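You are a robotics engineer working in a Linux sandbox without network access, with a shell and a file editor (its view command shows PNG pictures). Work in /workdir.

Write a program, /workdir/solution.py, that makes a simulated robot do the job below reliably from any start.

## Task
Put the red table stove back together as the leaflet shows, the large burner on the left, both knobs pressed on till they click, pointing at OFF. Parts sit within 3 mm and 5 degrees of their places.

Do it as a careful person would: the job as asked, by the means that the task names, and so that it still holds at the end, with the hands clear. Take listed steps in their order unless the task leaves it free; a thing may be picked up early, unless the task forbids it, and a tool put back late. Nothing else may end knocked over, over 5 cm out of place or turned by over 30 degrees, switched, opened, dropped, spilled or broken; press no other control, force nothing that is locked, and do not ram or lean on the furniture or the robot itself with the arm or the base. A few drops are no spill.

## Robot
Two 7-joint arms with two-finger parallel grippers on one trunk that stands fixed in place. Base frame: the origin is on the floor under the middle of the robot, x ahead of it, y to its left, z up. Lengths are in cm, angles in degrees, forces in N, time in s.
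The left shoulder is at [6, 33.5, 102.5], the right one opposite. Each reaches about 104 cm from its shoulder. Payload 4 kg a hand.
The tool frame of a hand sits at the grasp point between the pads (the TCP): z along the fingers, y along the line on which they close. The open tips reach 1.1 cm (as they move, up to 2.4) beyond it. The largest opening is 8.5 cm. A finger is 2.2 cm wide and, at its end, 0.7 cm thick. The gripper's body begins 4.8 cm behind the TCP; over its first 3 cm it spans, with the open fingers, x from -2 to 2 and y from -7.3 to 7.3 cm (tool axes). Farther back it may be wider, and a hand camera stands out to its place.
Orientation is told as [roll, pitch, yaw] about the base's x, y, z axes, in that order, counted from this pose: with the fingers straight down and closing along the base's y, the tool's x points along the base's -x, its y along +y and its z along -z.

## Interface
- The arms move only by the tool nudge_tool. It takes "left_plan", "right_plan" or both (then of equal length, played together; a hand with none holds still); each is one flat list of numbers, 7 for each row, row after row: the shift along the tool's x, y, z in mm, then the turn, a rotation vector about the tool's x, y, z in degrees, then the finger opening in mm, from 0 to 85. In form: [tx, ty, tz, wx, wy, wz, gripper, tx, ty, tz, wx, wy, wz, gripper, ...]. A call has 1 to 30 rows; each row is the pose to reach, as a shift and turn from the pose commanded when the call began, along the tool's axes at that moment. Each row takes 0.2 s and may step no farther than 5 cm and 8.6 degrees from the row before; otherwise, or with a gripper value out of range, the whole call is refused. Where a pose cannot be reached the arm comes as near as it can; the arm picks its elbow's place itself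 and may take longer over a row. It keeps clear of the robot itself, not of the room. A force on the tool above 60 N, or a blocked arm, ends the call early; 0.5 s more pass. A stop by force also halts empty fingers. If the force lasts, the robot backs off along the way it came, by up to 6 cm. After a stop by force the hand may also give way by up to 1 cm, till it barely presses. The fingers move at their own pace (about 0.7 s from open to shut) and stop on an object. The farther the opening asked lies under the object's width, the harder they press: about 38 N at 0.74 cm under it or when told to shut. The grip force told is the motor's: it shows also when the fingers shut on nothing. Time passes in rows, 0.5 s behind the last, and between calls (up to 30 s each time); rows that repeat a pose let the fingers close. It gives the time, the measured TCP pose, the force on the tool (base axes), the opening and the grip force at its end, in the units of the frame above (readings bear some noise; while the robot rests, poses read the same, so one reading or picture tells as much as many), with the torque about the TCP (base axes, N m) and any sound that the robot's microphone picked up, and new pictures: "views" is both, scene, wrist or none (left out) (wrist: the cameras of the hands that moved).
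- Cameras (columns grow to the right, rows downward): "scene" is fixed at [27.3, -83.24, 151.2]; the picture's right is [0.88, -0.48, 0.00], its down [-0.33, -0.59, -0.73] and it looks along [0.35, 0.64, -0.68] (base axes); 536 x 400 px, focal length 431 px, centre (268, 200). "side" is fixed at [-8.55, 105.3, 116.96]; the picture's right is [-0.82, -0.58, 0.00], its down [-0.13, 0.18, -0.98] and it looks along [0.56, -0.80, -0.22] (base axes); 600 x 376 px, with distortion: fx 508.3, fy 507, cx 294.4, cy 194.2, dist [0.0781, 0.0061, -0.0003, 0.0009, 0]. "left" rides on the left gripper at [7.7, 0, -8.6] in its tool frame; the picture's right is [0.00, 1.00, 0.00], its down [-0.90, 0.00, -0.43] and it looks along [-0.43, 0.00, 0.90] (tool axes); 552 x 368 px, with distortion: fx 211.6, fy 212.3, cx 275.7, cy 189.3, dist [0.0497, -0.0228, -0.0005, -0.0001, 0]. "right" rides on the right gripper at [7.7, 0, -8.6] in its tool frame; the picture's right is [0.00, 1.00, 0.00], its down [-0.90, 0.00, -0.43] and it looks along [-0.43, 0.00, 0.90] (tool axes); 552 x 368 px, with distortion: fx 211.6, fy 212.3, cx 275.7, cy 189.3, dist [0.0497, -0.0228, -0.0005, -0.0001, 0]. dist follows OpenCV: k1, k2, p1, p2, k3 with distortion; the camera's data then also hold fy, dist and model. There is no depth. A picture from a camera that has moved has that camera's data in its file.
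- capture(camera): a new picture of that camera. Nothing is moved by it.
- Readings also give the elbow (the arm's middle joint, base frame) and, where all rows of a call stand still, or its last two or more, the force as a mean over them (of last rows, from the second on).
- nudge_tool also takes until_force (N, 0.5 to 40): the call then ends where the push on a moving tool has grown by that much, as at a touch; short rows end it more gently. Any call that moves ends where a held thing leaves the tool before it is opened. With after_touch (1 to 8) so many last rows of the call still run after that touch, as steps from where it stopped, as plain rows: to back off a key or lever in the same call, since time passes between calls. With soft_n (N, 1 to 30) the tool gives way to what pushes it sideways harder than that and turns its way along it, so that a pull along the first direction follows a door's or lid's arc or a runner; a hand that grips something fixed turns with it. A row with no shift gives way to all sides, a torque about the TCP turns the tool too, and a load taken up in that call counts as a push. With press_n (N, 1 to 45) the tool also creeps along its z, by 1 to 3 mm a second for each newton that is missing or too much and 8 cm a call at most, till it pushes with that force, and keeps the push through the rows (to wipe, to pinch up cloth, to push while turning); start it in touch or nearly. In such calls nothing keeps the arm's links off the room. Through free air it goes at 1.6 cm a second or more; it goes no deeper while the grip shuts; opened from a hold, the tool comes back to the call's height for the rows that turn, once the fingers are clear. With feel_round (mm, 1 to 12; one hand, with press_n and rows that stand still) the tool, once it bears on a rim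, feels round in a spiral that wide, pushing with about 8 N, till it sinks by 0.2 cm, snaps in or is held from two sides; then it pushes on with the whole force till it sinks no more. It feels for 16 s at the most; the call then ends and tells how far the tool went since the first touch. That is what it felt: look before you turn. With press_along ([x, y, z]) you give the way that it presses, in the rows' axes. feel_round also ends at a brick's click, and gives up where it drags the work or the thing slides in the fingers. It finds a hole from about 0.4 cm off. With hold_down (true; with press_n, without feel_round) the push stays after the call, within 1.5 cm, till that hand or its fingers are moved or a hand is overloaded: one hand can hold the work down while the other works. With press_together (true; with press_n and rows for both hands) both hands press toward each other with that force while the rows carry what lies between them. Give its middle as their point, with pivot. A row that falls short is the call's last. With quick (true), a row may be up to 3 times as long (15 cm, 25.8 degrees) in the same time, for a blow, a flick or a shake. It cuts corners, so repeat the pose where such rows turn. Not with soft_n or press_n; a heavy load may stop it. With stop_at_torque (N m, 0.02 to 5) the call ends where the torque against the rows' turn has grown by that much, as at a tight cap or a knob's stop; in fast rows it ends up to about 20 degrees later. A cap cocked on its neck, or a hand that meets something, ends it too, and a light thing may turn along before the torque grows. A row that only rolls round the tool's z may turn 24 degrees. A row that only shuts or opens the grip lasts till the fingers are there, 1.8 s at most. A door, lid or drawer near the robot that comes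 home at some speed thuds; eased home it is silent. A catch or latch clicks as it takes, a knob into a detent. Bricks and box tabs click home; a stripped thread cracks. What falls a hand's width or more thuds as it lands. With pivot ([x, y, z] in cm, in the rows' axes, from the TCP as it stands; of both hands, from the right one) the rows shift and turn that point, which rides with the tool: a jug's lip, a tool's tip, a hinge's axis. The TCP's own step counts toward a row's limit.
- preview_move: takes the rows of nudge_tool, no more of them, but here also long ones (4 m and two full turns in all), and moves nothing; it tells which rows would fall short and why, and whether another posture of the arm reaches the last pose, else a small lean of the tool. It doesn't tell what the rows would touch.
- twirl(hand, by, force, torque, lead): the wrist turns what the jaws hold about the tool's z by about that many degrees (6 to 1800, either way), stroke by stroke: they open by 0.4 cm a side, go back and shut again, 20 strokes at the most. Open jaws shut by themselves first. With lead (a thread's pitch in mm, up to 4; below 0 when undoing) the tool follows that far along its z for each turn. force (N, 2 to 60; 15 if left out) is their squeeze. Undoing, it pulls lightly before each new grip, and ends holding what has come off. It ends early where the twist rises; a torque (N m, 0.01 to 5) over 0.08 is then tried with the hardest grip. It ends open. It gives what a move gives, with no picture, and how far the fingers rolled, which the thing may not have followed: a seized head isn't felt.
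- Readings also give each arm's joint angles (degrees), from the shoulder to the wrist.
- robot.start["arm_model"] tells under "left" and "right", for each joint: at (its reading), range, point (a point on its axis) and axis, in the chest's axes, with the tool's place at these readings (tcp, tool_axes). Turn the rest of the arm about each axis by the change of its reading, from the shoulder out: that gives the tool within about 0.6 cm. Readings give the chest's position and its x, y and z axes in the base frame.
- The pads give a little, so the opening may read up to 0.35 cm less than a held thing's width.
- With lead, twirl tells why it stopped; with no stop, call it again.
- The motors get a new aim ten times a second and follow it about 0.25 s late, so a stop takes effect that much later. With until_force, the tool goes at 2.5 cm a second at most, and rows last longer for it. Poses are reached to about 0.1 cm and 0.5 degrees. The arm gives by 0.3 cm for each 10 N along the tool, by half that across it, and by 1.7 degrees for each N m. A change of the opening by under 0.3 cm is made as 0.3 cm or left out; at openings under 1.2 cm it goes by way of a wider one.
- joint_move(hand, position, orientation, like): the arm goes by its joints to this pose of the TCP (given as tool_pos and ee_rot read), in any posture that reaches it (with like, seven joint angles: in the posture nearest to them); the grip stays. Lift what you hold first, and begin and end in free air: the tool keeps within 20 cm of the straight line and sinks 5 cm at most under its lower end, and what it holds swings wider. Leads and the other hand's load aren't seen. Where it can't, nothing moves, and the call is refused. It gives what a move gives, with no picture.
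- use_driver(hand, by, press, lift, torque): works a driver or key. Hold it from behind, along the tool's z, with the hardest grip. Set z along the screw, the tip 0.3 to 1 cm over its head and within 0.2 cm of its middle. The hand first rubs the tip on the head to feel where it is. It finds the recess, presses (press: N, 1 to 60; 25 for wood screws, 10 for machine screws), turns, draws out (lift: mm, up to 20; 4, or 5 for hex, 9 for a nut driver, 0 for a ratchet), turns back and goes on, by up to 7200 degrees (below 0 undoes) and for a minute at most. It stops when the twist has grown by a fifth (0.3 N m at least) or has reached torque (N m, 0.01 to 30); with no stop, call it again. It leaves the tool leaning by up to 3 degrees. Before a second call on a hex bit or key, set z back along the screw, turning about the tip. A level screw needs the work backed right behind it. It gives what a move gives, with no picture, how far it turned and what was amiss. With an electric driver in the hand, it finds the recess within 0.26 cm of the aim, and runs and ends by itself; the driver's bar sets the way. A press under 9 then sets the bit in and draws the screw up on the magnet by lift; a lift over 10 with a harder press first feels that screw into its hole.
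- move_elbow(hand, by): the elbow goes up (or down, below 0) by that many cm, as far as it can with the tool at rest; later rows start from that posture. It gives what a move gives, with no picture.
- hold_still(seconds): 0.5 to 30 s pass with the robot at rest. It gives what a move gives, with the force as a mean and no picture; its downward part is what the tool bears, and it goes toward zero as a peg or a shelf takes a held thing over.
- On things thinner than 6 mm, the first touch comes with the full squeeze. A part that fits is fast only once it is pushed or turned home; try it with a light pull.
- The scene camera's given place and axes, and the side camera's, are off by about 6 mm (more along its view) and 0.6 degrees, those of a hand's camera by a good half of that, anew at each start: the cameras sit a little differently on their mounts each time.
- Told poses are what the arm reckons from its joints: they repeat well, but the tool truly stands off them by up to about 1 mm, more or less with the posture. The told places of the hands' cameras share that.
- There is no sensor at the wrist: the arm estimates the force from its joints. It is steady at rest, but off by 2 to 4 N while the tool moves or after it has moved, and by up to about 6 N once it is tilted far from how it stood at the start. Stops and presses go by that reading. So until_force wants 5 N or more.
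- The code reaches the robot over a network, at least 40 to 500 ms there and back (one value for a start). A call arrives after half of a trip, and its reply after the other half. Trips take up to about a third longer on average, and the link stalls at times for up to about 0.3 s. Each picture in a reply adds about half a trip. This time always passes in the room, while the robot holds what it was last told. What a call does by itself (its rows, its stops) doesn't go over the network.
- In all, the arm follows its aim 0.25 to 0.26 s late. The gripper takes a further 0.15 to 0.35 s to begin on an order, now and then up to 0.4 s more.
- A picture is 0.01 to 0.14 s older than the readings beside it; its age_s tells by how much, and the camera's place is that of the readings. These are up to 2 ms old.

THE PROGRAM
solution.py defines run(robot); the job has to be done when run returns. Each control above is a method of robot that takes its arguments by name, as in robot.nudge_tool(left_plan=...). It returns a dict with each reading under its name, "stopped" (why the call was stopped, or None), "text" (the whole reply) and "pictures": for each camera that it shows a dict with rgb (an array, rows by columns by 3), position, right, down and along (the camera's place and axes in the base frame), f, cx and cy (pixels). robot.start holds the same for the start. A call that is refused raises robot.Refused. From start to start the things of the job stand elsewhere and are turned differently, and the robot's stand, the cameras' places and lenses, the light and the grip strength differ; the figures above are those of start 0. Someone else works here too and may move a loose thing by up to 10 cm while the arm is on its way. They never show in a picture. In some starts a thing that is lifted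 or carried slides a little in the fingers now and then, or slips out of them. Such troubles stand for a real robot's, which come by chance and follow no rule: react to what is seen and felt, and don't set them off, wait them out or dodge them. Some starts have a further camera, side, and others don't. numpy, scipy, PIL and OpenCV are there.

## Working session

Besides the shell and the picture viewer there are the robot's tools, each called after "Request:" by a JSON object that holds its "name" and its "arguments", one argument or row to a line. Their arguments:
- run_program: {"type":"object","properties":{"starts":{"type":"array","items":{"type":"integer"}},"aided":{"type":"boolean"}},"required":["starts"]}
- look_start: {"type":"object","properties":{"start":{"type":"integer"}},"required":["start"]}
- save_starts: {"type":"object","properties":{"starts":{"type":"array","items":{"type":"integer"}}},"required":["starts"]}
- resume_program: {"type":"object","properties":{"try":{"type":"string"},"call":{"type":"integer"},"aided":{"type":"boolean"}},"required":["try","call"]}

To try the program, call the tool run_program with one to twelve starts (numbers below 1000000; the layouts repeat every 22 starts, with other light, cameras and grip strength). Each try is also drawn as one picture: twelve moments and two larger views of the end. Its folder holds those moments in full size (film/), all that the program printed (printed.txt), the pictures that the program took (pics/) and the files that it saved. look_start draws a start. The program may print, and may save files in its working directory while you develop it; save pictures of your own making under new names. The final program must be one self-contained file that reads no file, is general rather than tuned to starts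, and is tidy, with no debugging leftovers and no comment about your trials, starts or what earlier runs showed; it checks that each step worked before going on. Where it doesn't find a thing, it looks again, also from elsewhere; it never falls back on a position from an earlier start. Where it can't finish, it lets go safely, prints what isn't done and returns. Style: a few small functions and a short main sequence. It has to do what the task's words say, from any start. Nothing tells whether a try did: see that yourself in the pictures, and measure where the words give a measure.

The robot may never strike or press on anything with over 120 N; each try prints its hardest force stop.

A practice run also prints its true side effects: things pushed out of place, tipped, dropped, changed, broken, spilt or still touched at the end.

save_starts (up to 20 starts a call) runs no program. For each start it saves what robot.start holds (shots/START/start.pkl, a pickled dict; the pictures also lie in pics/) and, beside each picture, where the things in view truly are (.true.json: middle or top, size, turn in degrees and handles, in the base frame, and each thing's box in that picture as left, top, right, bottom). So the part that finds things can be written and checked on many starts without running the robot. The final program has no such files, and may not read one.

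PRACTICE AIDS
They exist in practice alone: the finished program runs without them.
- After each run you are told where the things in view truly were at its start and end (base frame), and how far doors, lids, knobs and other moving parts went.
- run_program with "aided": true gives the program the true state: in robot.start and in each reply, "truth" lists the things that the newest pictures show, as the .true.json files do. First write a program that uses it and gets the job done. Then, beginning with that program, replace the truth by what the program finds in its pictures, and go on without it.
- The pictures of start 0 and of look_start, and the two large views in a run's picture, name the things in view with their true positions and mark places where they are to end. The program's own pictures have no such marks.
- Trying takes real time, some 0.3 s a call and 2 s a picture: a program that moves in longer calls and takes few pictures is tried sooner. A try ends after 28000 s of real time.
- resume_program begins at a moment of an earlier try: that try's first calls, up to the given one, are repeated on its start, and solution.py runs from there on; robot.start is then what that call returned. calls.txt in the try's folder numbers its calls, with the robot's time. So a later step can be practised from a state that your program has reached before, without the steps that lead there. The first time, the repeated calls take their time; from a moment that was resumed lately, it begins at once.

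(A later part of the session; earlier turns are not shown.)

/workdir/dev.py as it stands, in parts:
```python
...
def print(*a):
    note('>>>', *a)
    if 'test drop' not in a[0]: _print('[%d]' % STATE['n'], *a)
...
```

Request:
{"name": "run_program", "arguments": {
  "starts": [620,621,622,623,624,625,626,627,628,629,630,631]
}}

```text
start 620: the program ran to its end; ended at 804 s after 426 calls; force stops 0; side effects: none; picture: runs/034_start620/film.png
truly, at the start (base frame, cm): large drip ring middle [59.4, 20.5, 74.6], turned -84.0 degrees; large burner cup middle [57.4, 6.5, 75.4], turned -97.0 degrees; large burner crown middle [54.6, -28.4, 74.8], turned -92.0 degrees; large burner cap middle [54.9, -10.7, 74.6], turned -90.0 degrees; large pan support middle [77.1, 15.7, 76.7], turned -135.0 degrees; stove knob bezel middle [64.9, 33.5, 74.4], turned -156.0 degrees; small drip ring middle [53.8, -48.7, 74.6], turned -157.0 degrees; small burner cup middle [57.2, -35.6, 75.4], turned 9.0 degrees; small burner crown middle [55.0, -2.8, 74.8], turned -84.0 degrees; small burner cap middle [55.0, -20.3, 74.6], turned -90.0 degrees; small pan support middle [74.7, -49.0, 76.7], turned -168.0 degrees; stove knob bezel middle [59.2, -67.7, 74.4], turned 39.0 degrees; black stove knob middle [76.0, 30.8, 75.2], turned 110.0 degrees; black stove knob middle [67.9, -65.6, 75.2], turned 178.0 degrees
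truly, at the end (base frame, cm): large drip ring middle [76.8, -4.6, 80.6], turned -79.0 degrees; large burner cup middle [76.8, -4.5, 81.6], turned -80.0 degrees; large burner crown middle [76.7, -4.5, 83.1], turned -91.0 degrees; large burner cap middle [76.8, -4.4, 84.0], turned -93.0 degrees; large pan support middle [76.8, -4.6, 83.0], turned 180.0 degrees; stove knob bezel middle [65.7, -11.0, 80.4], turned -155.0 degrees; small drip ring middle [76.8, -25.5, 80.6], turned -145.0 degrees; small burner cup middle [76.8, -25.6, 81.6], turned 40.0 degrees; small burner crown middle [76.8, -25.5, 83.1], turned -114.0 degrees; small burner cap middle [76.8, -25.4, 84.0], turned -90.0 degrees; small pan support middle [76.9, -25.6, 83.0], turned 179.0 degrees; stove knob bezel middle [65.7, -19.0, 80.4], turned 84.0 degrees; black stove knob middle [65.7, -11.0, 82.1], turned -90.0 degrees; black stove knob middle [65.7, -19.0, 82.1], turned -90.0 degrees
large burner cup: it slipped out of the fingers; looking again
The stove is together.

start 621: the program ran to its end; ended at 754 s after 425 calls; force stops 0; side effects: none; picture: runs/034_start621/film.png
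truly, at the start (base frame, cm): large drip ring middle [63.1, 36.0, 74.6], turned -176.0 degrees; large burner cup middle [55.7, 19.3, 75.4], turned 53.0 degrees; large burner crown middle [56.2, -19.6, 74.8], turned 123.0 degrees; large burner cap middle [54.1, -0.3, 74.6], turned -93.0 degrees; large pan support middle [85.4, 36.6, 76.7], turned -154.0 degrees; stove knob bezel middle [69.4, 20.7, 74.4], turned -82.0 degrees; small drip ring middle [61.4, -53.1, 74.6], turned 111.0 degrees; small burner cup middle [53.5, -29.4, 75.4], turned 61.0 degrees; small burner crown middle [58.6, 7.1, 74.8], turned -90.0 degrees; small burner cap middle [55.0, -10.2, 74.6], turned 33.0 degrees; small pan support middle [74.8, -35.9, 76.7], turned -63.0 degrees; stove knob bezel middle [57.9, -37.8, 74.4], turned -140.0 degrees; black stove knob middle [74.0, 38.1, 75.2], turned -97.0 degrees; black stove knob middle [84.5, -47.0, 75.2], turned -73.0 degrees; red table stove middle [74.0, -5.0, 77.9], turned -90.0 degrees
truly, at the end (base frame, cm): large drip ring middle [76.8, 5.4, 80.6], turned 155.0 degrees; large burner cup middle [76.9, 5.5, 81.6], turned 53.0 degrees; large burner crown middle [76.9, 5.5, 83.1], turned 124.0 degrees; large burner cap middle [76.8, 5.5, 84.0], turned -93.0 degrees; large pan support middle [76.7, 5.5, 83.0], turned -180.0 degrees; stove knob bezel middle [65.8, -1.1, 80.4], turned -22.0 degrees; small drip ring middle [76.9, -15.5, 80.6], turned 140.0 degrees; small burner cup middle [76.8, -15.5, 81.6], turned 76.0 degrees; small burner crown middle [76.8, -15.5, 83.1], turned 11.0 degrees; small burner cap middle [76.8, -15.5, 84.0], turned 18.0 degrees; small pan support middle [76.8, -15.6, 83.0], turned 0.0 degrees; stove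 knob bezel middle [65.6, -9.0, 80.4], turned -124.0 degrees; black stove knob middle [65.7, -1.0, 82.1], turned -90.0 degrees; black stove knob middle [65.7, -9.0, 82.1], turned -90.0 degrees
small burner crown: it slipped out of the fingers; looking again
The stove is together.

start 622: the program ran to its end; ended at 706 s after 404 calls; force stops 0; side effects: none; picture: runs/034_start622/film.png
truly, at the start (base frame, cm): large drip ring middle [55.4, 33.5, 74.6], turned 4.0 degrees; large burner cup middle [68.5, 33.7, 75.4], turned 21.0 degrees; large burner crown middle [53.3, -20.8, 74.8], turned -106.0 degrees; large burner cap middle [56.3, 0.7, 74.6], turned -28.0 degrees; large pan support middle [80.0, 27.1, 76.7], turned -180.0 degrees; stove knob bezel middle [65.6, 21.5, 74.4], turned -103.0 degrees; small drip ring middle [63.5, -49.4, 74.6], turned -2.0 degrees; small burner cup middle [54.7, -28.4, 75.4], turned 90.0 degrees; small burner crown middle [55.8, 16.5, 74.8], turned -1.0 degrees; small burner cap middle [56.0, -11.5, 74.6], turned -94.0 degrees; small pan support middle [87.1, -38.2, 76.7], turned 126.0 degrees; stove knob bezel middle [64.1, -34.5, 74.4], turned -73.0 degrees; black stove knob middle [74.4, 43.0, 75.2], turned -67.0 degrees; black stove knob middle [54.9, -38.8, 75.2], turned -89.0 degrees
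truly, at the end (base frame, cm): large drip ring middle [76.8, 5.5, 80.6], turned -10.0 degrees; large burner cup middle [76.8, 5.4, 81.6], turned 0.0 degrees; large burner crown middle [76.7, 5.4, 83.1], turned -91.0 degrees; large burner cap middle [76.7, 5.5, 84.0], turned -28.0 degrees; large pan support middle [76.8, 5.5, 83.0], turned -180.0 degrees; stove knob bezel middle [65.6, -1.0, 80.4], turned -44.0 degrees; small drip ring middle [76.8, -15.5, 80.6], turned 27.0 degrees; small burner cup middle [76.7, -15.5, 81.6], turned 60.0 degrees; small burner crown middle [76.6, -15.5, 83.1], turned -32.0 degrees; small burner cap middle [76.6, -15.6, 84.0], turned -95.0 degrees; small pan support middle [76.6, -15.5, 83.0], turned -180.0 degrees; stove knob bezel middle [65.6, -9.0, 80.4], turned -58.0 degrees; black stove knob middle [65.7, -1.0, 82.1], turned -90.0 degrees; black stove knob middle [65.7, -9.0, 82.1], turned -90.0 degrees
right knob: it slipped out of the fingers; looking again
The stove is together.

start 623: the program ran to its end; ended at 871 s after 406 calls; force stops 0; side effects: none; picture: runs/034_start623/film.png
truly, at the start (base frame, cm): large drip ring middle [59.5, 31.5, 74.6], turned -90.0 degrees; large burner cup middle [57.3, 16.4, 75.4], turned -8.0 degrees; large burner crown middle [72.7, -35.9, 74.8], turned 118.0 degrees; large burner cap middle [57.6, -7.1, 74.6], turned -89.0 degrees; large pan support middle [78.8, 32.6, 76.7], turned 98.0 degrees; stove knob bezel middle [76.9, 20.0, 74.4], turned -107.0 degrees; small drip ring middle [61.7, -49.8, 74.6], turned 0.0 degrees; small burner cup middle [53.9, -29.6, 75.4], turned -163.0 degrees; small burner crown middle [52.8, 5.0, 74.8], turned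 -34.0 degrees; small burner cap middle [51.2, -18.1, 74.6], turned 84.0 degrees; small pan support middle [84.3, -36.0, 76.7], turned 177.0 degrees; stove knob bezel middle [64.0, -39.7, 74.4], turned -106.0 degrees; black stove knob middle [65.4, 48.7, 75.2], turned -147.0 degrees; black stove knob middle [71.9, -44.5, 75.2], turned 68.0 degrees
truly, at the end (base frame, cm): large drip ring middle [76.8, 5.4, 80.6], turned -106.0 degrees; large burner cup middle [76.8, 5.5, 81.6], turned -4.0 degrees; large burner crown middle [76.8, 5.5, 83.1], turned 148.0 degrees; large burner cap middle [76.7, 5.6, 84.0], turned -90.0 degrees; large pan support middle [76.8, 5.4, 83.0], turned 90.0 degrees; stove knob bezel middle [65.7, -0.9, 80.4], turned -49.0 degrees; small drip ring middle [76.8, -15.5, 80.6], turned 48.0 degrees; small burner cup middle [76.8, -15.5, 81.6], turned -148.0 degrees; small burner crown middle [76.8, -15.5, 83.1], turned -63.0 degrees; small burner cap middle [76.8, -15.5, 84.0], turned 85.0 degrees; small pan support middle [76.8, -15.5, 83.0], turned 180.0 degrees; stove knob bezel middle [65.6, -9.0, 80.4], turned -91.0 degrees; black stove knob middle [65.7, -1.0, 82.1], turned -89.0 degrees; black stove knob middle [65.7, -9.0, 82.1], turned -90.0 degrees
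The stove is together.

start 624: the program ran to its end; ended at 814 s after 422 calls; force stops 0; side effects: none; picture: runs/034_start624/film.png
truly, at the start (base frame, cm): large drip ring middle [67.9, 31.8, 74.6], turned -130.0 degrees; large burner cup middle [60.3, 4.7, 75.4], turned -142.0 degrees; large burner crown middle [59.8, -27.6, 74.8], turned -27.0 degrees; large burner cap middle [59.8, -12.6, 74.6], turned -91.0 degrees; large pan support middle [86.9, 16.3, 76.7], turned 74.0 degrees; stove knob bezel middle [71.6, 10.2, 74.4], turned -91.0 degrees; small drip ring middle [59.5, -52.9, 74.6], turned 29.0 degrees; small burner cup middle [61.9, -39.0, 75.4], turned 68.0 degrees; small burner crown middle [60.7, -3.4, 74.8], turned -91.0 degrees; small burner cap middle [60.6, -19.5, 74.6], turned -77.0 degrees; small pan support middle [87.8, -51.1, 76.7], turned 9.0 degrees; stove knob bezel middle [77.0, -44.6, 74.4], turned 11.0 degrees; black stove knob middle [73.2, 18.1, 75.2], turned -108.0 degrees; black stove knob middle [75.3, -52.3, 75.2], turned 5.0 degrees
truly, at the end (base frame, cm): large drip ring middle [81.9, -4.6, 80.6], turned 160.0 degrees; large burner cup middle [81.8, -4.5, 81.6], turned -173.0 degrees; large burner crown middle [81.8, -4.5, 83.1], turned -57.0 degrees; large burner cap middle [81.7, -4.5, 84.0], turned -121.0 degrees; large pan support middle [81.9, -4.6, 83.0], turned 90.0 degrees; stove knob bezel middle [70.7, -11.1, 80.4], turned -31.0 degrees; small drip ring middle [81.8, -25.5, 80.6], turned 44.0 degrees; small burner cup middle [81.8, -25.5, 81.6], turned 67.0 degrees; small burner crown middle [81.8, -25.6, 83.1], turned -121.0 degrees; small burner cap middle [81.7,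 -25.6, 84.0], turned -92.0 degrees; small pan support middle [81.9, -25.5, 83.0], turned 0.0 degrees; stove knob bezel middle [70.7, -19.0, 80.4], turned 27.0 degrees; black stove knob middle [70.7, -11.0, 82.1], turned -90.0 degrees; black stove knob middle [70.7, -19.0, 82.1], turned -90.0 degrees
large pan support: it slipped out of the fingers; looking again
The stove is together.

start 625: the program ran to its end; ended at 730 s after 395 calls; force stops 0; side effects: none; picture: runs/034_start625/film.png
truly, at the start (base frame, cm): large drip ring middle [57.3, 27.4, 74.6], turned 30.0 degrees; large burner cup middle [52.8, 8.7, 75.4], turned -132.0 degrees; large burner crown middle [57.2, -25.1, 74.8], turned -113.0 degrees; large burner cap middle [55.6, -10.2, 74.6], turned -100.0 degrees; large pan support middle [77.5, 18.0, 76.7], turned -20.0 degrees; stove knob bezel middle [87.0, 32.7, 74.4], turned 164.0 degrees; small drip ring middle [57.9, -54.2, 74.6], turned -40.0 degrees; small burner cup middle [54.3, -35.7, 75.4], turned -121.0 degrees; small burner crown middle [57.7, -1.7, 74.8], turned 6.0 degrees; small burner cap middle [62.5, -40.0, 74.6], turned -136.0 degrees; small pan support middle [82.8, -47.9, 76.7], turned 93.0 degrees; stove knob bezel middle [71.8, -57.3, 74.4], turned 137.0 degrees; black stove knob middle [64.4, 12.5, 75.2], turned -119.0 degrees; black stove knob middle [72.8, -49.4, 75.2], turned -161.0 degrees; red table stove middle [74.0, -15.0, 77.9], turned -90.0 degrees
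truly, at the end (base frame, cm): large drip ring middle [76.9, -4.4, 80.6], turned 12.0 degrees; large burner cup middle [76.7, -4.5, 81.6], turned -146.0 degrees; large burner crown middle [76.8, -4.4, 83.1], turned -113.0 degrees; large burner cap middle [76.7, -4.4, 84.0], turned -100.0 degrees; large pan support middle [76.8, -4.5, 83.0], turned -90.0 degrees; stove knob bezel middle [65.7, -11.0, 80.4], turned 165.0 degrees; small drip ring middle [76.8, -25.5, 80.6], turned -25.0 degrees; small burner cup middle [76.8, -25.5, 81.6], turned -121.0 degrees; small burner crown middle [76.8, -25.4, 83.1], turned 6.0 degrees; small burner cap middle [76.8, -25.4, 84.0], turned -179.0 degrees; small pan support middle [76.7, -25.5, 83.0], turned 90.0 degrees; stove knob bezel middle [65.7, -18.9, 80.4], turned 167.0 degrees; black stove knob middle [65.7, -11.0, 82.1], turned -89.0 degrees; black stove knob middle [65.7, -19.0, 82.1], turned -90.0 degrees
The stove is together.

start 626: the program ran to its end; ended at 870 s after 433 calls; force stops 0; side effects: none; picture: runs/034_start626/film.png
truly, at the start (base frame, cm): large drip ring middle [59.6, 39.0, 74.6], turned -82.0 degrees; large burner cup middle [54.8, 22.6, 75.4], turned 138.0 degrees; large burner crown middle [53.7, -12.1, 74.8], turned -80.0 degrees; large burner cap middle [53.9, 4.1, 74.6], turned -83.0 degrees; large pan support middle [77.6, 36.2, 76.7], turned 179.0 degrees; stove knob bezel middle [73.1, 51.7, 74.4], turned 0.0 degrees; small drip ring middle [59.4, -41.4, 74.6], turned 88.0 degrees; small burner cup middle [63.1, -28.3, 75.4], turned -145.0 degrees; small burner crown middle [52.2, 14.6, 74.8], turned -87.0 degrees; small burner cap middle [57.1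, -3.2, 74.6], turned -85.0 degrees; small pan support middle [89.9, -36.7, 76.7], turned 14.0 degrees; stove knob bezel middle [85.1, -25.1, 74.4], turned -36.0 degrees; black stove knob middle [62.1, 53.8, 75.2], turned -64.0 degrees; black stove knob middle [78.0, -35.3, 75.2], turned 117.0 degrees; red table stove middle [74.0, 0.0, 77.9], turned -90.0 degrees
truly, at the end (base frame, cm): large drip ring middle [76.9, 10.6, 80.6], turned -93.0 degrees; large burner cup middle [76.8, 10.5, 81.6], turned 138.0 degrees; large burner crown middle [76.9, 10.5, 83.1], turned -51.0 degrees; large burner cap middle [76.9, 10.5, 84.0], turned -68.0 degrees; large pan support middle [76.9, 10.5, 83.0], turned 180.0 degrees; stove knob bezel middle [65.7, 4.0, 80.4], turned -15.0 degrees; small drip ring middle [76.8, -10.5, 80.6], turned 104.0 degrees; small burner cup middle [76.8, -10.5, 81.6], turned -156.0 degrees; small burner crown middle [76.8, -10.5, 83.1], turned -119.0 degrees; small burner cap middle [76.8, -10.5, 84.0], turned -101.0 degrees; small pan support middle [76.8, -10.6, 83.0], turned 90.0 degrees; stove knob bezel middle [65.7, -4.0, 80.4], turned -97.0 degrees; black stove knob middle [65.7, 4.0, 82.1], turned -90.0 degrees; black stove knob middle [65.7, -4.0, 82.1], turned -90.0 degrees
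small burner cup: it is not where it was; looking again
right knob: it slipped out of the fingers; looking again
The stove is together.

start 627: the program ran to its end; ended at 744 s after 385 calls; force stops 0; side effects: none; picture: runs/034_start627/film.png
truly, at the start (base frame, cm): large drip ring middle [57.5, 46.2, 74.6], turned -177.0 degrees; large burner cup middle [71.0, 55.5, 75.4], turned 80.0 degrees; large burner crown middle [54.8, -15.7, 74.8], turned -132.0 degrees; large burner cap middle [56.7, 23.6, 74.6], turned -131.0 degrees; large pan support middle [81.8, 39.7, 76.7], turned -85.0 degrees; stove knob bezel middle [61.0, 33.9, 74.4], turned 110.0 degrees; small drip ring middle [72.0, -46.3, 74.6], turned -175.0 degrees; small burner cup middle [58.4, -29.6, 75.4], turned 98.0 degrees; small burner crown middle [54.5, 5.6, 74.8], turned 103.0 degrees; small burner cap middle [56.5, -2.3, 74.6], turned -68.0 degrees; small pan support middle [95.5, -34.4, 76.7], turned -76.0 degrees; stove knob bezel middle [59.9, -45.1, 74.4], turned 99.0 degrees; black stove knob middle [68.5, 33.1, 75.2], turned -83.0 degrees; black stove knob middle [53.5, -23.7, 75.2], turned 1.0 degrees; red table stove middle [74.0, 0.0, 77.9], turned -90.0 degrees
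truly, at the end (base frame, cm): large drip ring middle [76.8, 10.4, 80.6], turned 153.0 degrees; large burner cup middle [76.8, 10.4, 81.6], turned 20.0 degrees; large burner crown middle [76.8, 10.5, 83.1], turned -102.0 degrees; large burner cap middle [76.8, 10.5, 84.0], turned -132.0 degrees; large pan support middle [76.8, 10.4, 83.0], turned -90.0 degrees; stove knob bezel middle [65.7, 4.0, 80.4], turned 110.0 degrees; small drip ring middle [76.9, -10.5, 80.6], turned -145.0 degrees; small burner cup middle [76.8, -10.5, 81.6], turned 113.0 degrees; small burner crown middle [76.8, -10.5, 83.1], turned 88.0 degrees; small burner cap middle [76.8, -10.5, 84.0], turned -85.0 degrees; small pan support middle [76.9, -10.6, 83.0], turned 0.0 degrees; stove knob bezel middle [65.6, -4.1, 80.4], turned 128.0 degrees; black stove knob middle [65.7, 4.0, 82.1], turned -90.0 degrees; black stove knob middle [65.7, -4.0, 82.1], turned -90.0 degrees
The stove is together.

start 628: the program ran to its end; ended at 748 s after 416 calls; force stops 0; side effects: none; picture: runs/034_start628/film.png
truly, at the start (base frame, cm): large drip ring middle [60.1, 41.2, 74.6], turned -32.0 degrees; large burner cup middle [60.5, 16.1, 75.4], turned -96.0 degrees; large burner crown middle [63.0, -19.4, 74.8], turned -89.0 degrees; large burner cap middle [62.1, 0.4, 74.6], turned -175.0 degrees; large pan support middle [81.5, 34.3, 76.7], turned -81.0 degrees; stove knob bezel middle [66.3, 24.1, 74.4], turned 170.0 degrees; small drip ring middle [63.2, -51.7, 74.6], turned 105.0 degrees; small burner cup middle [61.0, -34.4, 75.4], turned 107.0 degrees; small burner crown middle [62.6, 8.7, 74.8], turned -174.0 degrees; small burner cap middle [59.1, -11.0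, 74.6], turned -112.0 degrees; small pan support middle [79.0, -41.9, 76.7], turned -72.0 degrees; stove knob bezel middle [54.8, -20.9, 74.4], turned 119.0 degrees; black stove knob middle [59.7, 25.7, 75.2], turned -83.0 degrees; black stove knob middle [73.7, -29.7, 75.2], turned -80.0 degrees; red table stove middle [79.0, -5.0, 77.9], turned -90.0 degrees
truly, at the end (base frame, cm): large drip ring middle [81.8, 5.4, 80.6], turned -79.0 degrees; large burner cup middle [81.7, 5.4, 81.6], turned -60.0 degrees; large burner crown middle [81.7, 5.4, 83.1], turned -92.0 degrees; large burner cap middle [81.7, 5.5, 84.0], turned -161.0 degrees; large pan support middle [81.9, 5.4, 83.0], turned -90.0 degrees; stove knob bezel middle [70.7, -1.0, 80.4], turned 170.0 degrees; small drip ring middle [81.8, -15.5, 80.6], turned 153.0 degrees; small burner cup middle [81.8, -15.5, 81.6], turned 122.0 degrees; small burner crown middle [81.8, -15.5, 83.1], turned 172.0 degrees; small burner cap middle [81.9, -15.5, 84.0], turned -111.0 degrees; small pan support middle [81.9, -15.5, 83.0], turned 0.0 degrees; stove knob bezel middle [70.7, -9.1, 80.4], turned 120.0 degrees; black stove knob middle [70.7, -1.0, 82.1], turned -90.0 degrees; black stove knob middle [70.7, -9.0, 82.1], turned -90.0 degrees
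The stove is together.

start 629: the program ran to its end; ended at 765 s after 383 calls; force stops 0; side effects: none; picture: runs/034_start629/film.png
truly, at the start (base frame, cm): large drip ring middle [54.9, 41.9, 74.6], turned -131.0 degrees; large burner cup middle [60.1, 21.1, 75.4], turned 95.0 degrees; large burner crown middle [55.3, -18.2, 74.8], turned 34.0 degrees; large burner cap middle [52.6, -0.2, 74.6], turned 19.0 degrees; large pan support middle [81.1, 23.7, 76.7], turned 174.0 degrees; stove knob bezel middle [73.5, 37.8, 74.4], turned 72.0 degrees; small drip ring middle [57.9, -50.9, 74.6], turned 93.0 degrees; small burner cup middle [66.2, -30.4, 75.4], turned 86.0 degrees; small burner crown middle [56.2, 10.4, 74.8], turned 169.0 degrees; small burner cap middle [54.6, -8.9, 74.6], turned 32.0 degrees; small pan support middle [78.6, -34.7, 76.7], turned -120.0 degrees; stove knob bezel middle [57.5, -39.5, 74.4], turned 73.0 degrees; black stove knob middle [69.9, 22.8, 75.2], turned -133.0 degrees; black stove knob middle [69.8, -48.0, 75.2], turned 146.0 degrees; red table stove middle [74.0, -5.0, 77.9], turned -90.0 degrees
truly, at the end (base frame, cm): large drip ring middle [76.8, 5.4, 80.6], turned -177.0 degrees; large burner cup middle [76.8, 5.5, 81.6], turned 95.0 degrees; large burner crown middle [76.8, 5.5, 83.1], turned 49.0 degrees; large burner cap middle [76.8, 5.5, 84.0], turned 19.0 degrees; large pan support middle [76.8, 5.4, 83.0], turned 180.0 degrees; stove knob bezel middle [65.7, -1.0, 80.4], turned 72.0 degrees; small drip ring middle [76.8, -15.6, 80.6], turned 138.0 degrees; small burner cup middle [76.8, -15.5, 81.6], turned -170.0 degrees; small burner crown middle [76.8, -15.5, 83.1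], turned 139.0 degrees; small burner cap middle [76.7, -15.6, 84.0], turned 18.0 degrees; small pan support middle [76.9, -15.5, 83.0], turned -90.0 degrees; stove knob bezel middle [65.7, -9.0, 80.4], turned 88.0 degrees; black stove knob middle [65.7, -1.0, 82.1], turned -90.0 degrees; black stove knob middle [65.7, -9.0, 82.1], turned -89.0 degrees
The stove is together.

start 630: the program ran to its end; ended at 929 s after 480 calls; force stops 0; side effects: none; picture: runs/034_start630/film.png
truly, at the start (base frame, cm): large drip ring middle [62.7, 45.8, 74.6], turned -175.0 degrees; large burner cup middle [58.1, 24.7, 75.4], turned -10.0 degrees; large burner crown middle [56.5, -16.1, 74.8], turned 57.0 degrees; large burner cap middle [55.5, -2.7, 74.6], turned 134.0 degrees; large pan support middle [90.8, 25.9, 76.7], turned -172.0 degrees; stove knob bezel middle [62.4, 32.0, 74.4], turned -106.0 degrees; small drip ring middle [57.1, -42.5, 74.6], turned -77.0 degrees; small burner cup middle [53.5, -30.0, 75.4], turned 168.0 degrees; small burner crown middle [49.4, 19.4, 74.8], turned -124.0 degrees; small burner cap middle [57.5, 7.0, 74.6], turned -178.0 degrees; small pan support middle [77.4, -36.3, 76.7], turned -122.0 degrees; stove knob bezel middle [63.1, -31.6, 74.4], turned -91.0 degrees; black stove knob middle [72.7, 28.9, 75.2], turned 67.0 degrees; black stove knob middle [73.5, -50.0, 75.2], turned 20.0 degrees; red table stove middle [74.0, -5.0, 77.9], turned -90.0 degrees
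truly, at the end (base frame, cm): large drip ring middle [76.8, 5.5, 80.6], turned 139.0 degrees; large burner cup middle [76.8, 5.6, 81.6], turned -9.0 degrees; large burner crown middle [76.7, 5.6, 83.1], turned 38.0 degrees; large burner cap middle [76.7, 5.6, 84.0], turned 135.0 degrees; large pan support middle [77.0, 5.5, 83.0], turned -180.0 degrees; stove knob bezel middle [65.7, -1.0, 80.4], turned -105.0 degrees; small drip ring middle [76.8, -15.5, 80.6], turned -43.0 degrees; small burner cup middle [76.8, -15.5, 81.6], turned 99.0 degrees; small burner crown middle [76.8, -15.5, 83.1], turned 161.0 degrees; small burner cap middle [76.9, -15.5, 84.0], turned -177.0 degrees; small pan support middle [76.9, -15.5, 83.0], turned -90.0 degrees; stove knob bezel middle [65.6, -9.0, 80.4], turned -106.0 degrees; black stove knob middle [65.7, -1.0, 82.1], turned -90.0 degrees; black stove knob middle [65.7, -9.0, 82.1], turned -90.0 degrees
small burner cup: it slipped out of the fingers; looking again
small burner cup: setting the small burner cup upright on the table first
large burner crown: it slipped out of the fingers; looking again
The stove is together.

start 631: the program ran to its end; ended at 757 s after 428 calls; force stops 0; side effects: none; picture: runs/034_start631/film.png
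truly, at the start (base frame, cm): large drip ring middle [61.4, 41.6, 74.6], turned -109.0 degrees; large burner cup middle [56.3, 26.2, 75.4], turned 149.0 degrees; large burner crown middle [52.4, -20.7, 74.8], turned -92.0 degrees; large burner cap middle [53.5, 0.4, 74.6], turned -89.0 degrees; large pan support middle [81.1, 28.2, 76.7], turned 36.0 degrees; stove knob bezel middle [64.7, 22.2, 74.4], turned 89.0 degrees; small drip ring middle [70.1, -42.8, 74.6], turned 93.0 degrees; small burner cup middle [56.6, -35.0, 75.4], turned -91.0 degrees; small burner crown middle [57.6, 10.6, 74.8], turned 139.0 degrees; small burner cap middle [58.2, -7.1, 74.6], turned -169.0 degrees; small pan support middle [88.3, -33.9, 76.7], turned 68.0 degrees; stove knob bezel middle [65.2, -31.2, 74.4], turned -65.0 degrees; black stove knob middle [73.7, 44.3, 75.2], turned -31.0 degrees; black stove knob middle [61.7, -57.5, 75.2], turned 5.0 degrees; red table stove middle [74.0, -5.0, 77.9], turned -90.0 degrees
truly, at the end (base frame, cm): large drip ring middle [76.8, 5.4, 80.6], turned -140.0 degrees; large burner cup middle [76.8, 5.4, 81.6], turned 149.0 degrees; large burner crown middle [76.8, 5.5, 83.1], turned -77.0 degrees; large burner cap middle [76.8, 5.5, 84.0], turned -89.0 degrees; large pan support middle [76.8, 5.5, 83.0], turned 0.0 degrees; stove knob bezel middle [65.7, -1.1, 80.4], turned 135.0 degrees; small drip ring middle [76.7, -15.5, 80.6], turned 106.0 degrees; small burner cup middle [76.8, -15.5, 81.6], turned -76.0 degrees; small burner crown middle [76.8, -15.5, 83.1], turned 139.0 degrees; small burner cap middle [76.8, -15.5, 84.0], turned -174.0 degrees; small pan support middle [76.7, -15.6, 83.0], turned 90.0 degrees; stove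 knob bezel middle [65.7, -9.0, 80.4], turned -121.0 degrees; black stove knob middle [65.7, -1.0, 82.1], turned -90.0 degrees; black stove knob middle [65.7, -9.0, 82.1], turned -90.0 degrees
small pan support: it slipped out of the fingers; looking again
small pan support: it slipped out of the fingers; looking again
The stove is together.
```

View /workdir/runs/034_start630/film.png

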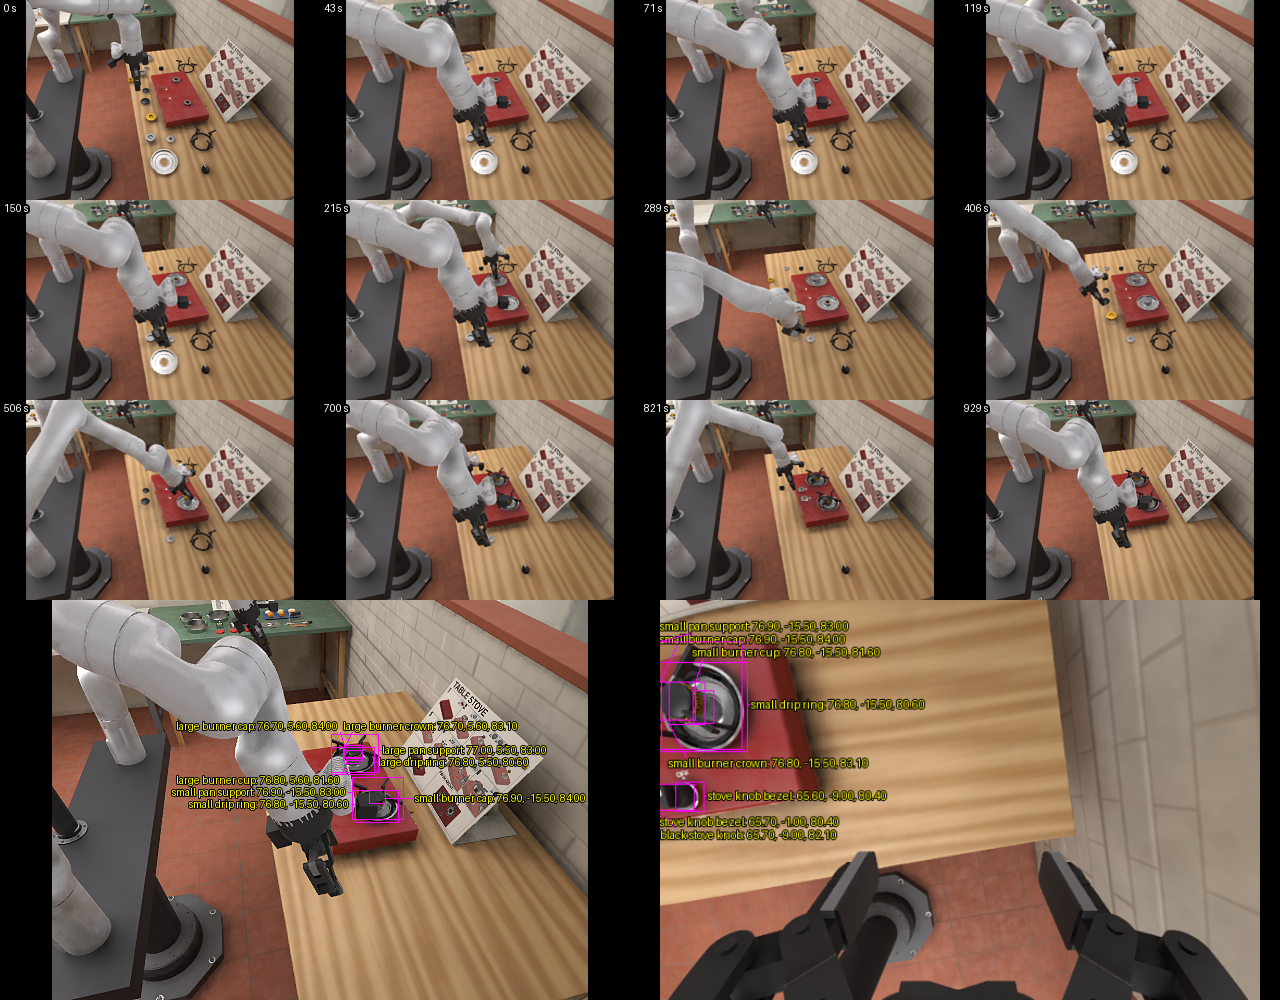

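```bash
cd /workdir; grep -n "#" solution.py | grep -v "^.*# -----" ; python3 - <<'E'
import ast,collections
t=ast.parse(open('/workdir/solution.py').read())
names=collections.Counter(n.id for n in ast.walk(t) if isinstance(n,ast.Name) and isinstance(n.ctx,ast.Load))
attrs=collections.Counter(n.attr for n in ast.walk(t) if isinstance(n,ast.Attribute))
for n in ast.walk(t):
    if isinstance(n,(ast.FunctionDef,ast.ClassDef)) and not names[n.name] and not attrs[n.name]: print('unused',n.name)
    if isinstance(n,ast.Name) and isinstance(n.ctx,ast.Store) and not names[n.id] and not attrs[n.id]: print('unused var',n.id,n.lineno)
    if isinstance(n,ast.FunctionDef):
        used={m.id for m in ast.walk(n) if isinstance(m,ast.Name)}
        for a in n.args.args:
            if a.arg not in used and a.arg!='self': print('unused arg',n.name,a.arg)
print(sorted(((n.end_lineno-n.lineno+1,n.name) for n in ast.walk(t) if isinstance(n,ast.FunctionDef)),reverse=True)[:8])
E
```

```text
31:# The stove's frame lies in the middle of its top, x toward its back.
unused run
unused __init__
unused __init__
unused __init__
unused var _ 1277
unused var _ 721
unused var _ 897
unused var _ 975
unused var _ 1409
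unused var _ 790
[(26, 'spot_parts'), (24, 'calibrate'), (23, 'fit'), (23, 'attempt'), (20, 'locate'), (20, 'find_stove'), (19, 'ways_to_lie'), (19, 'route')]
```

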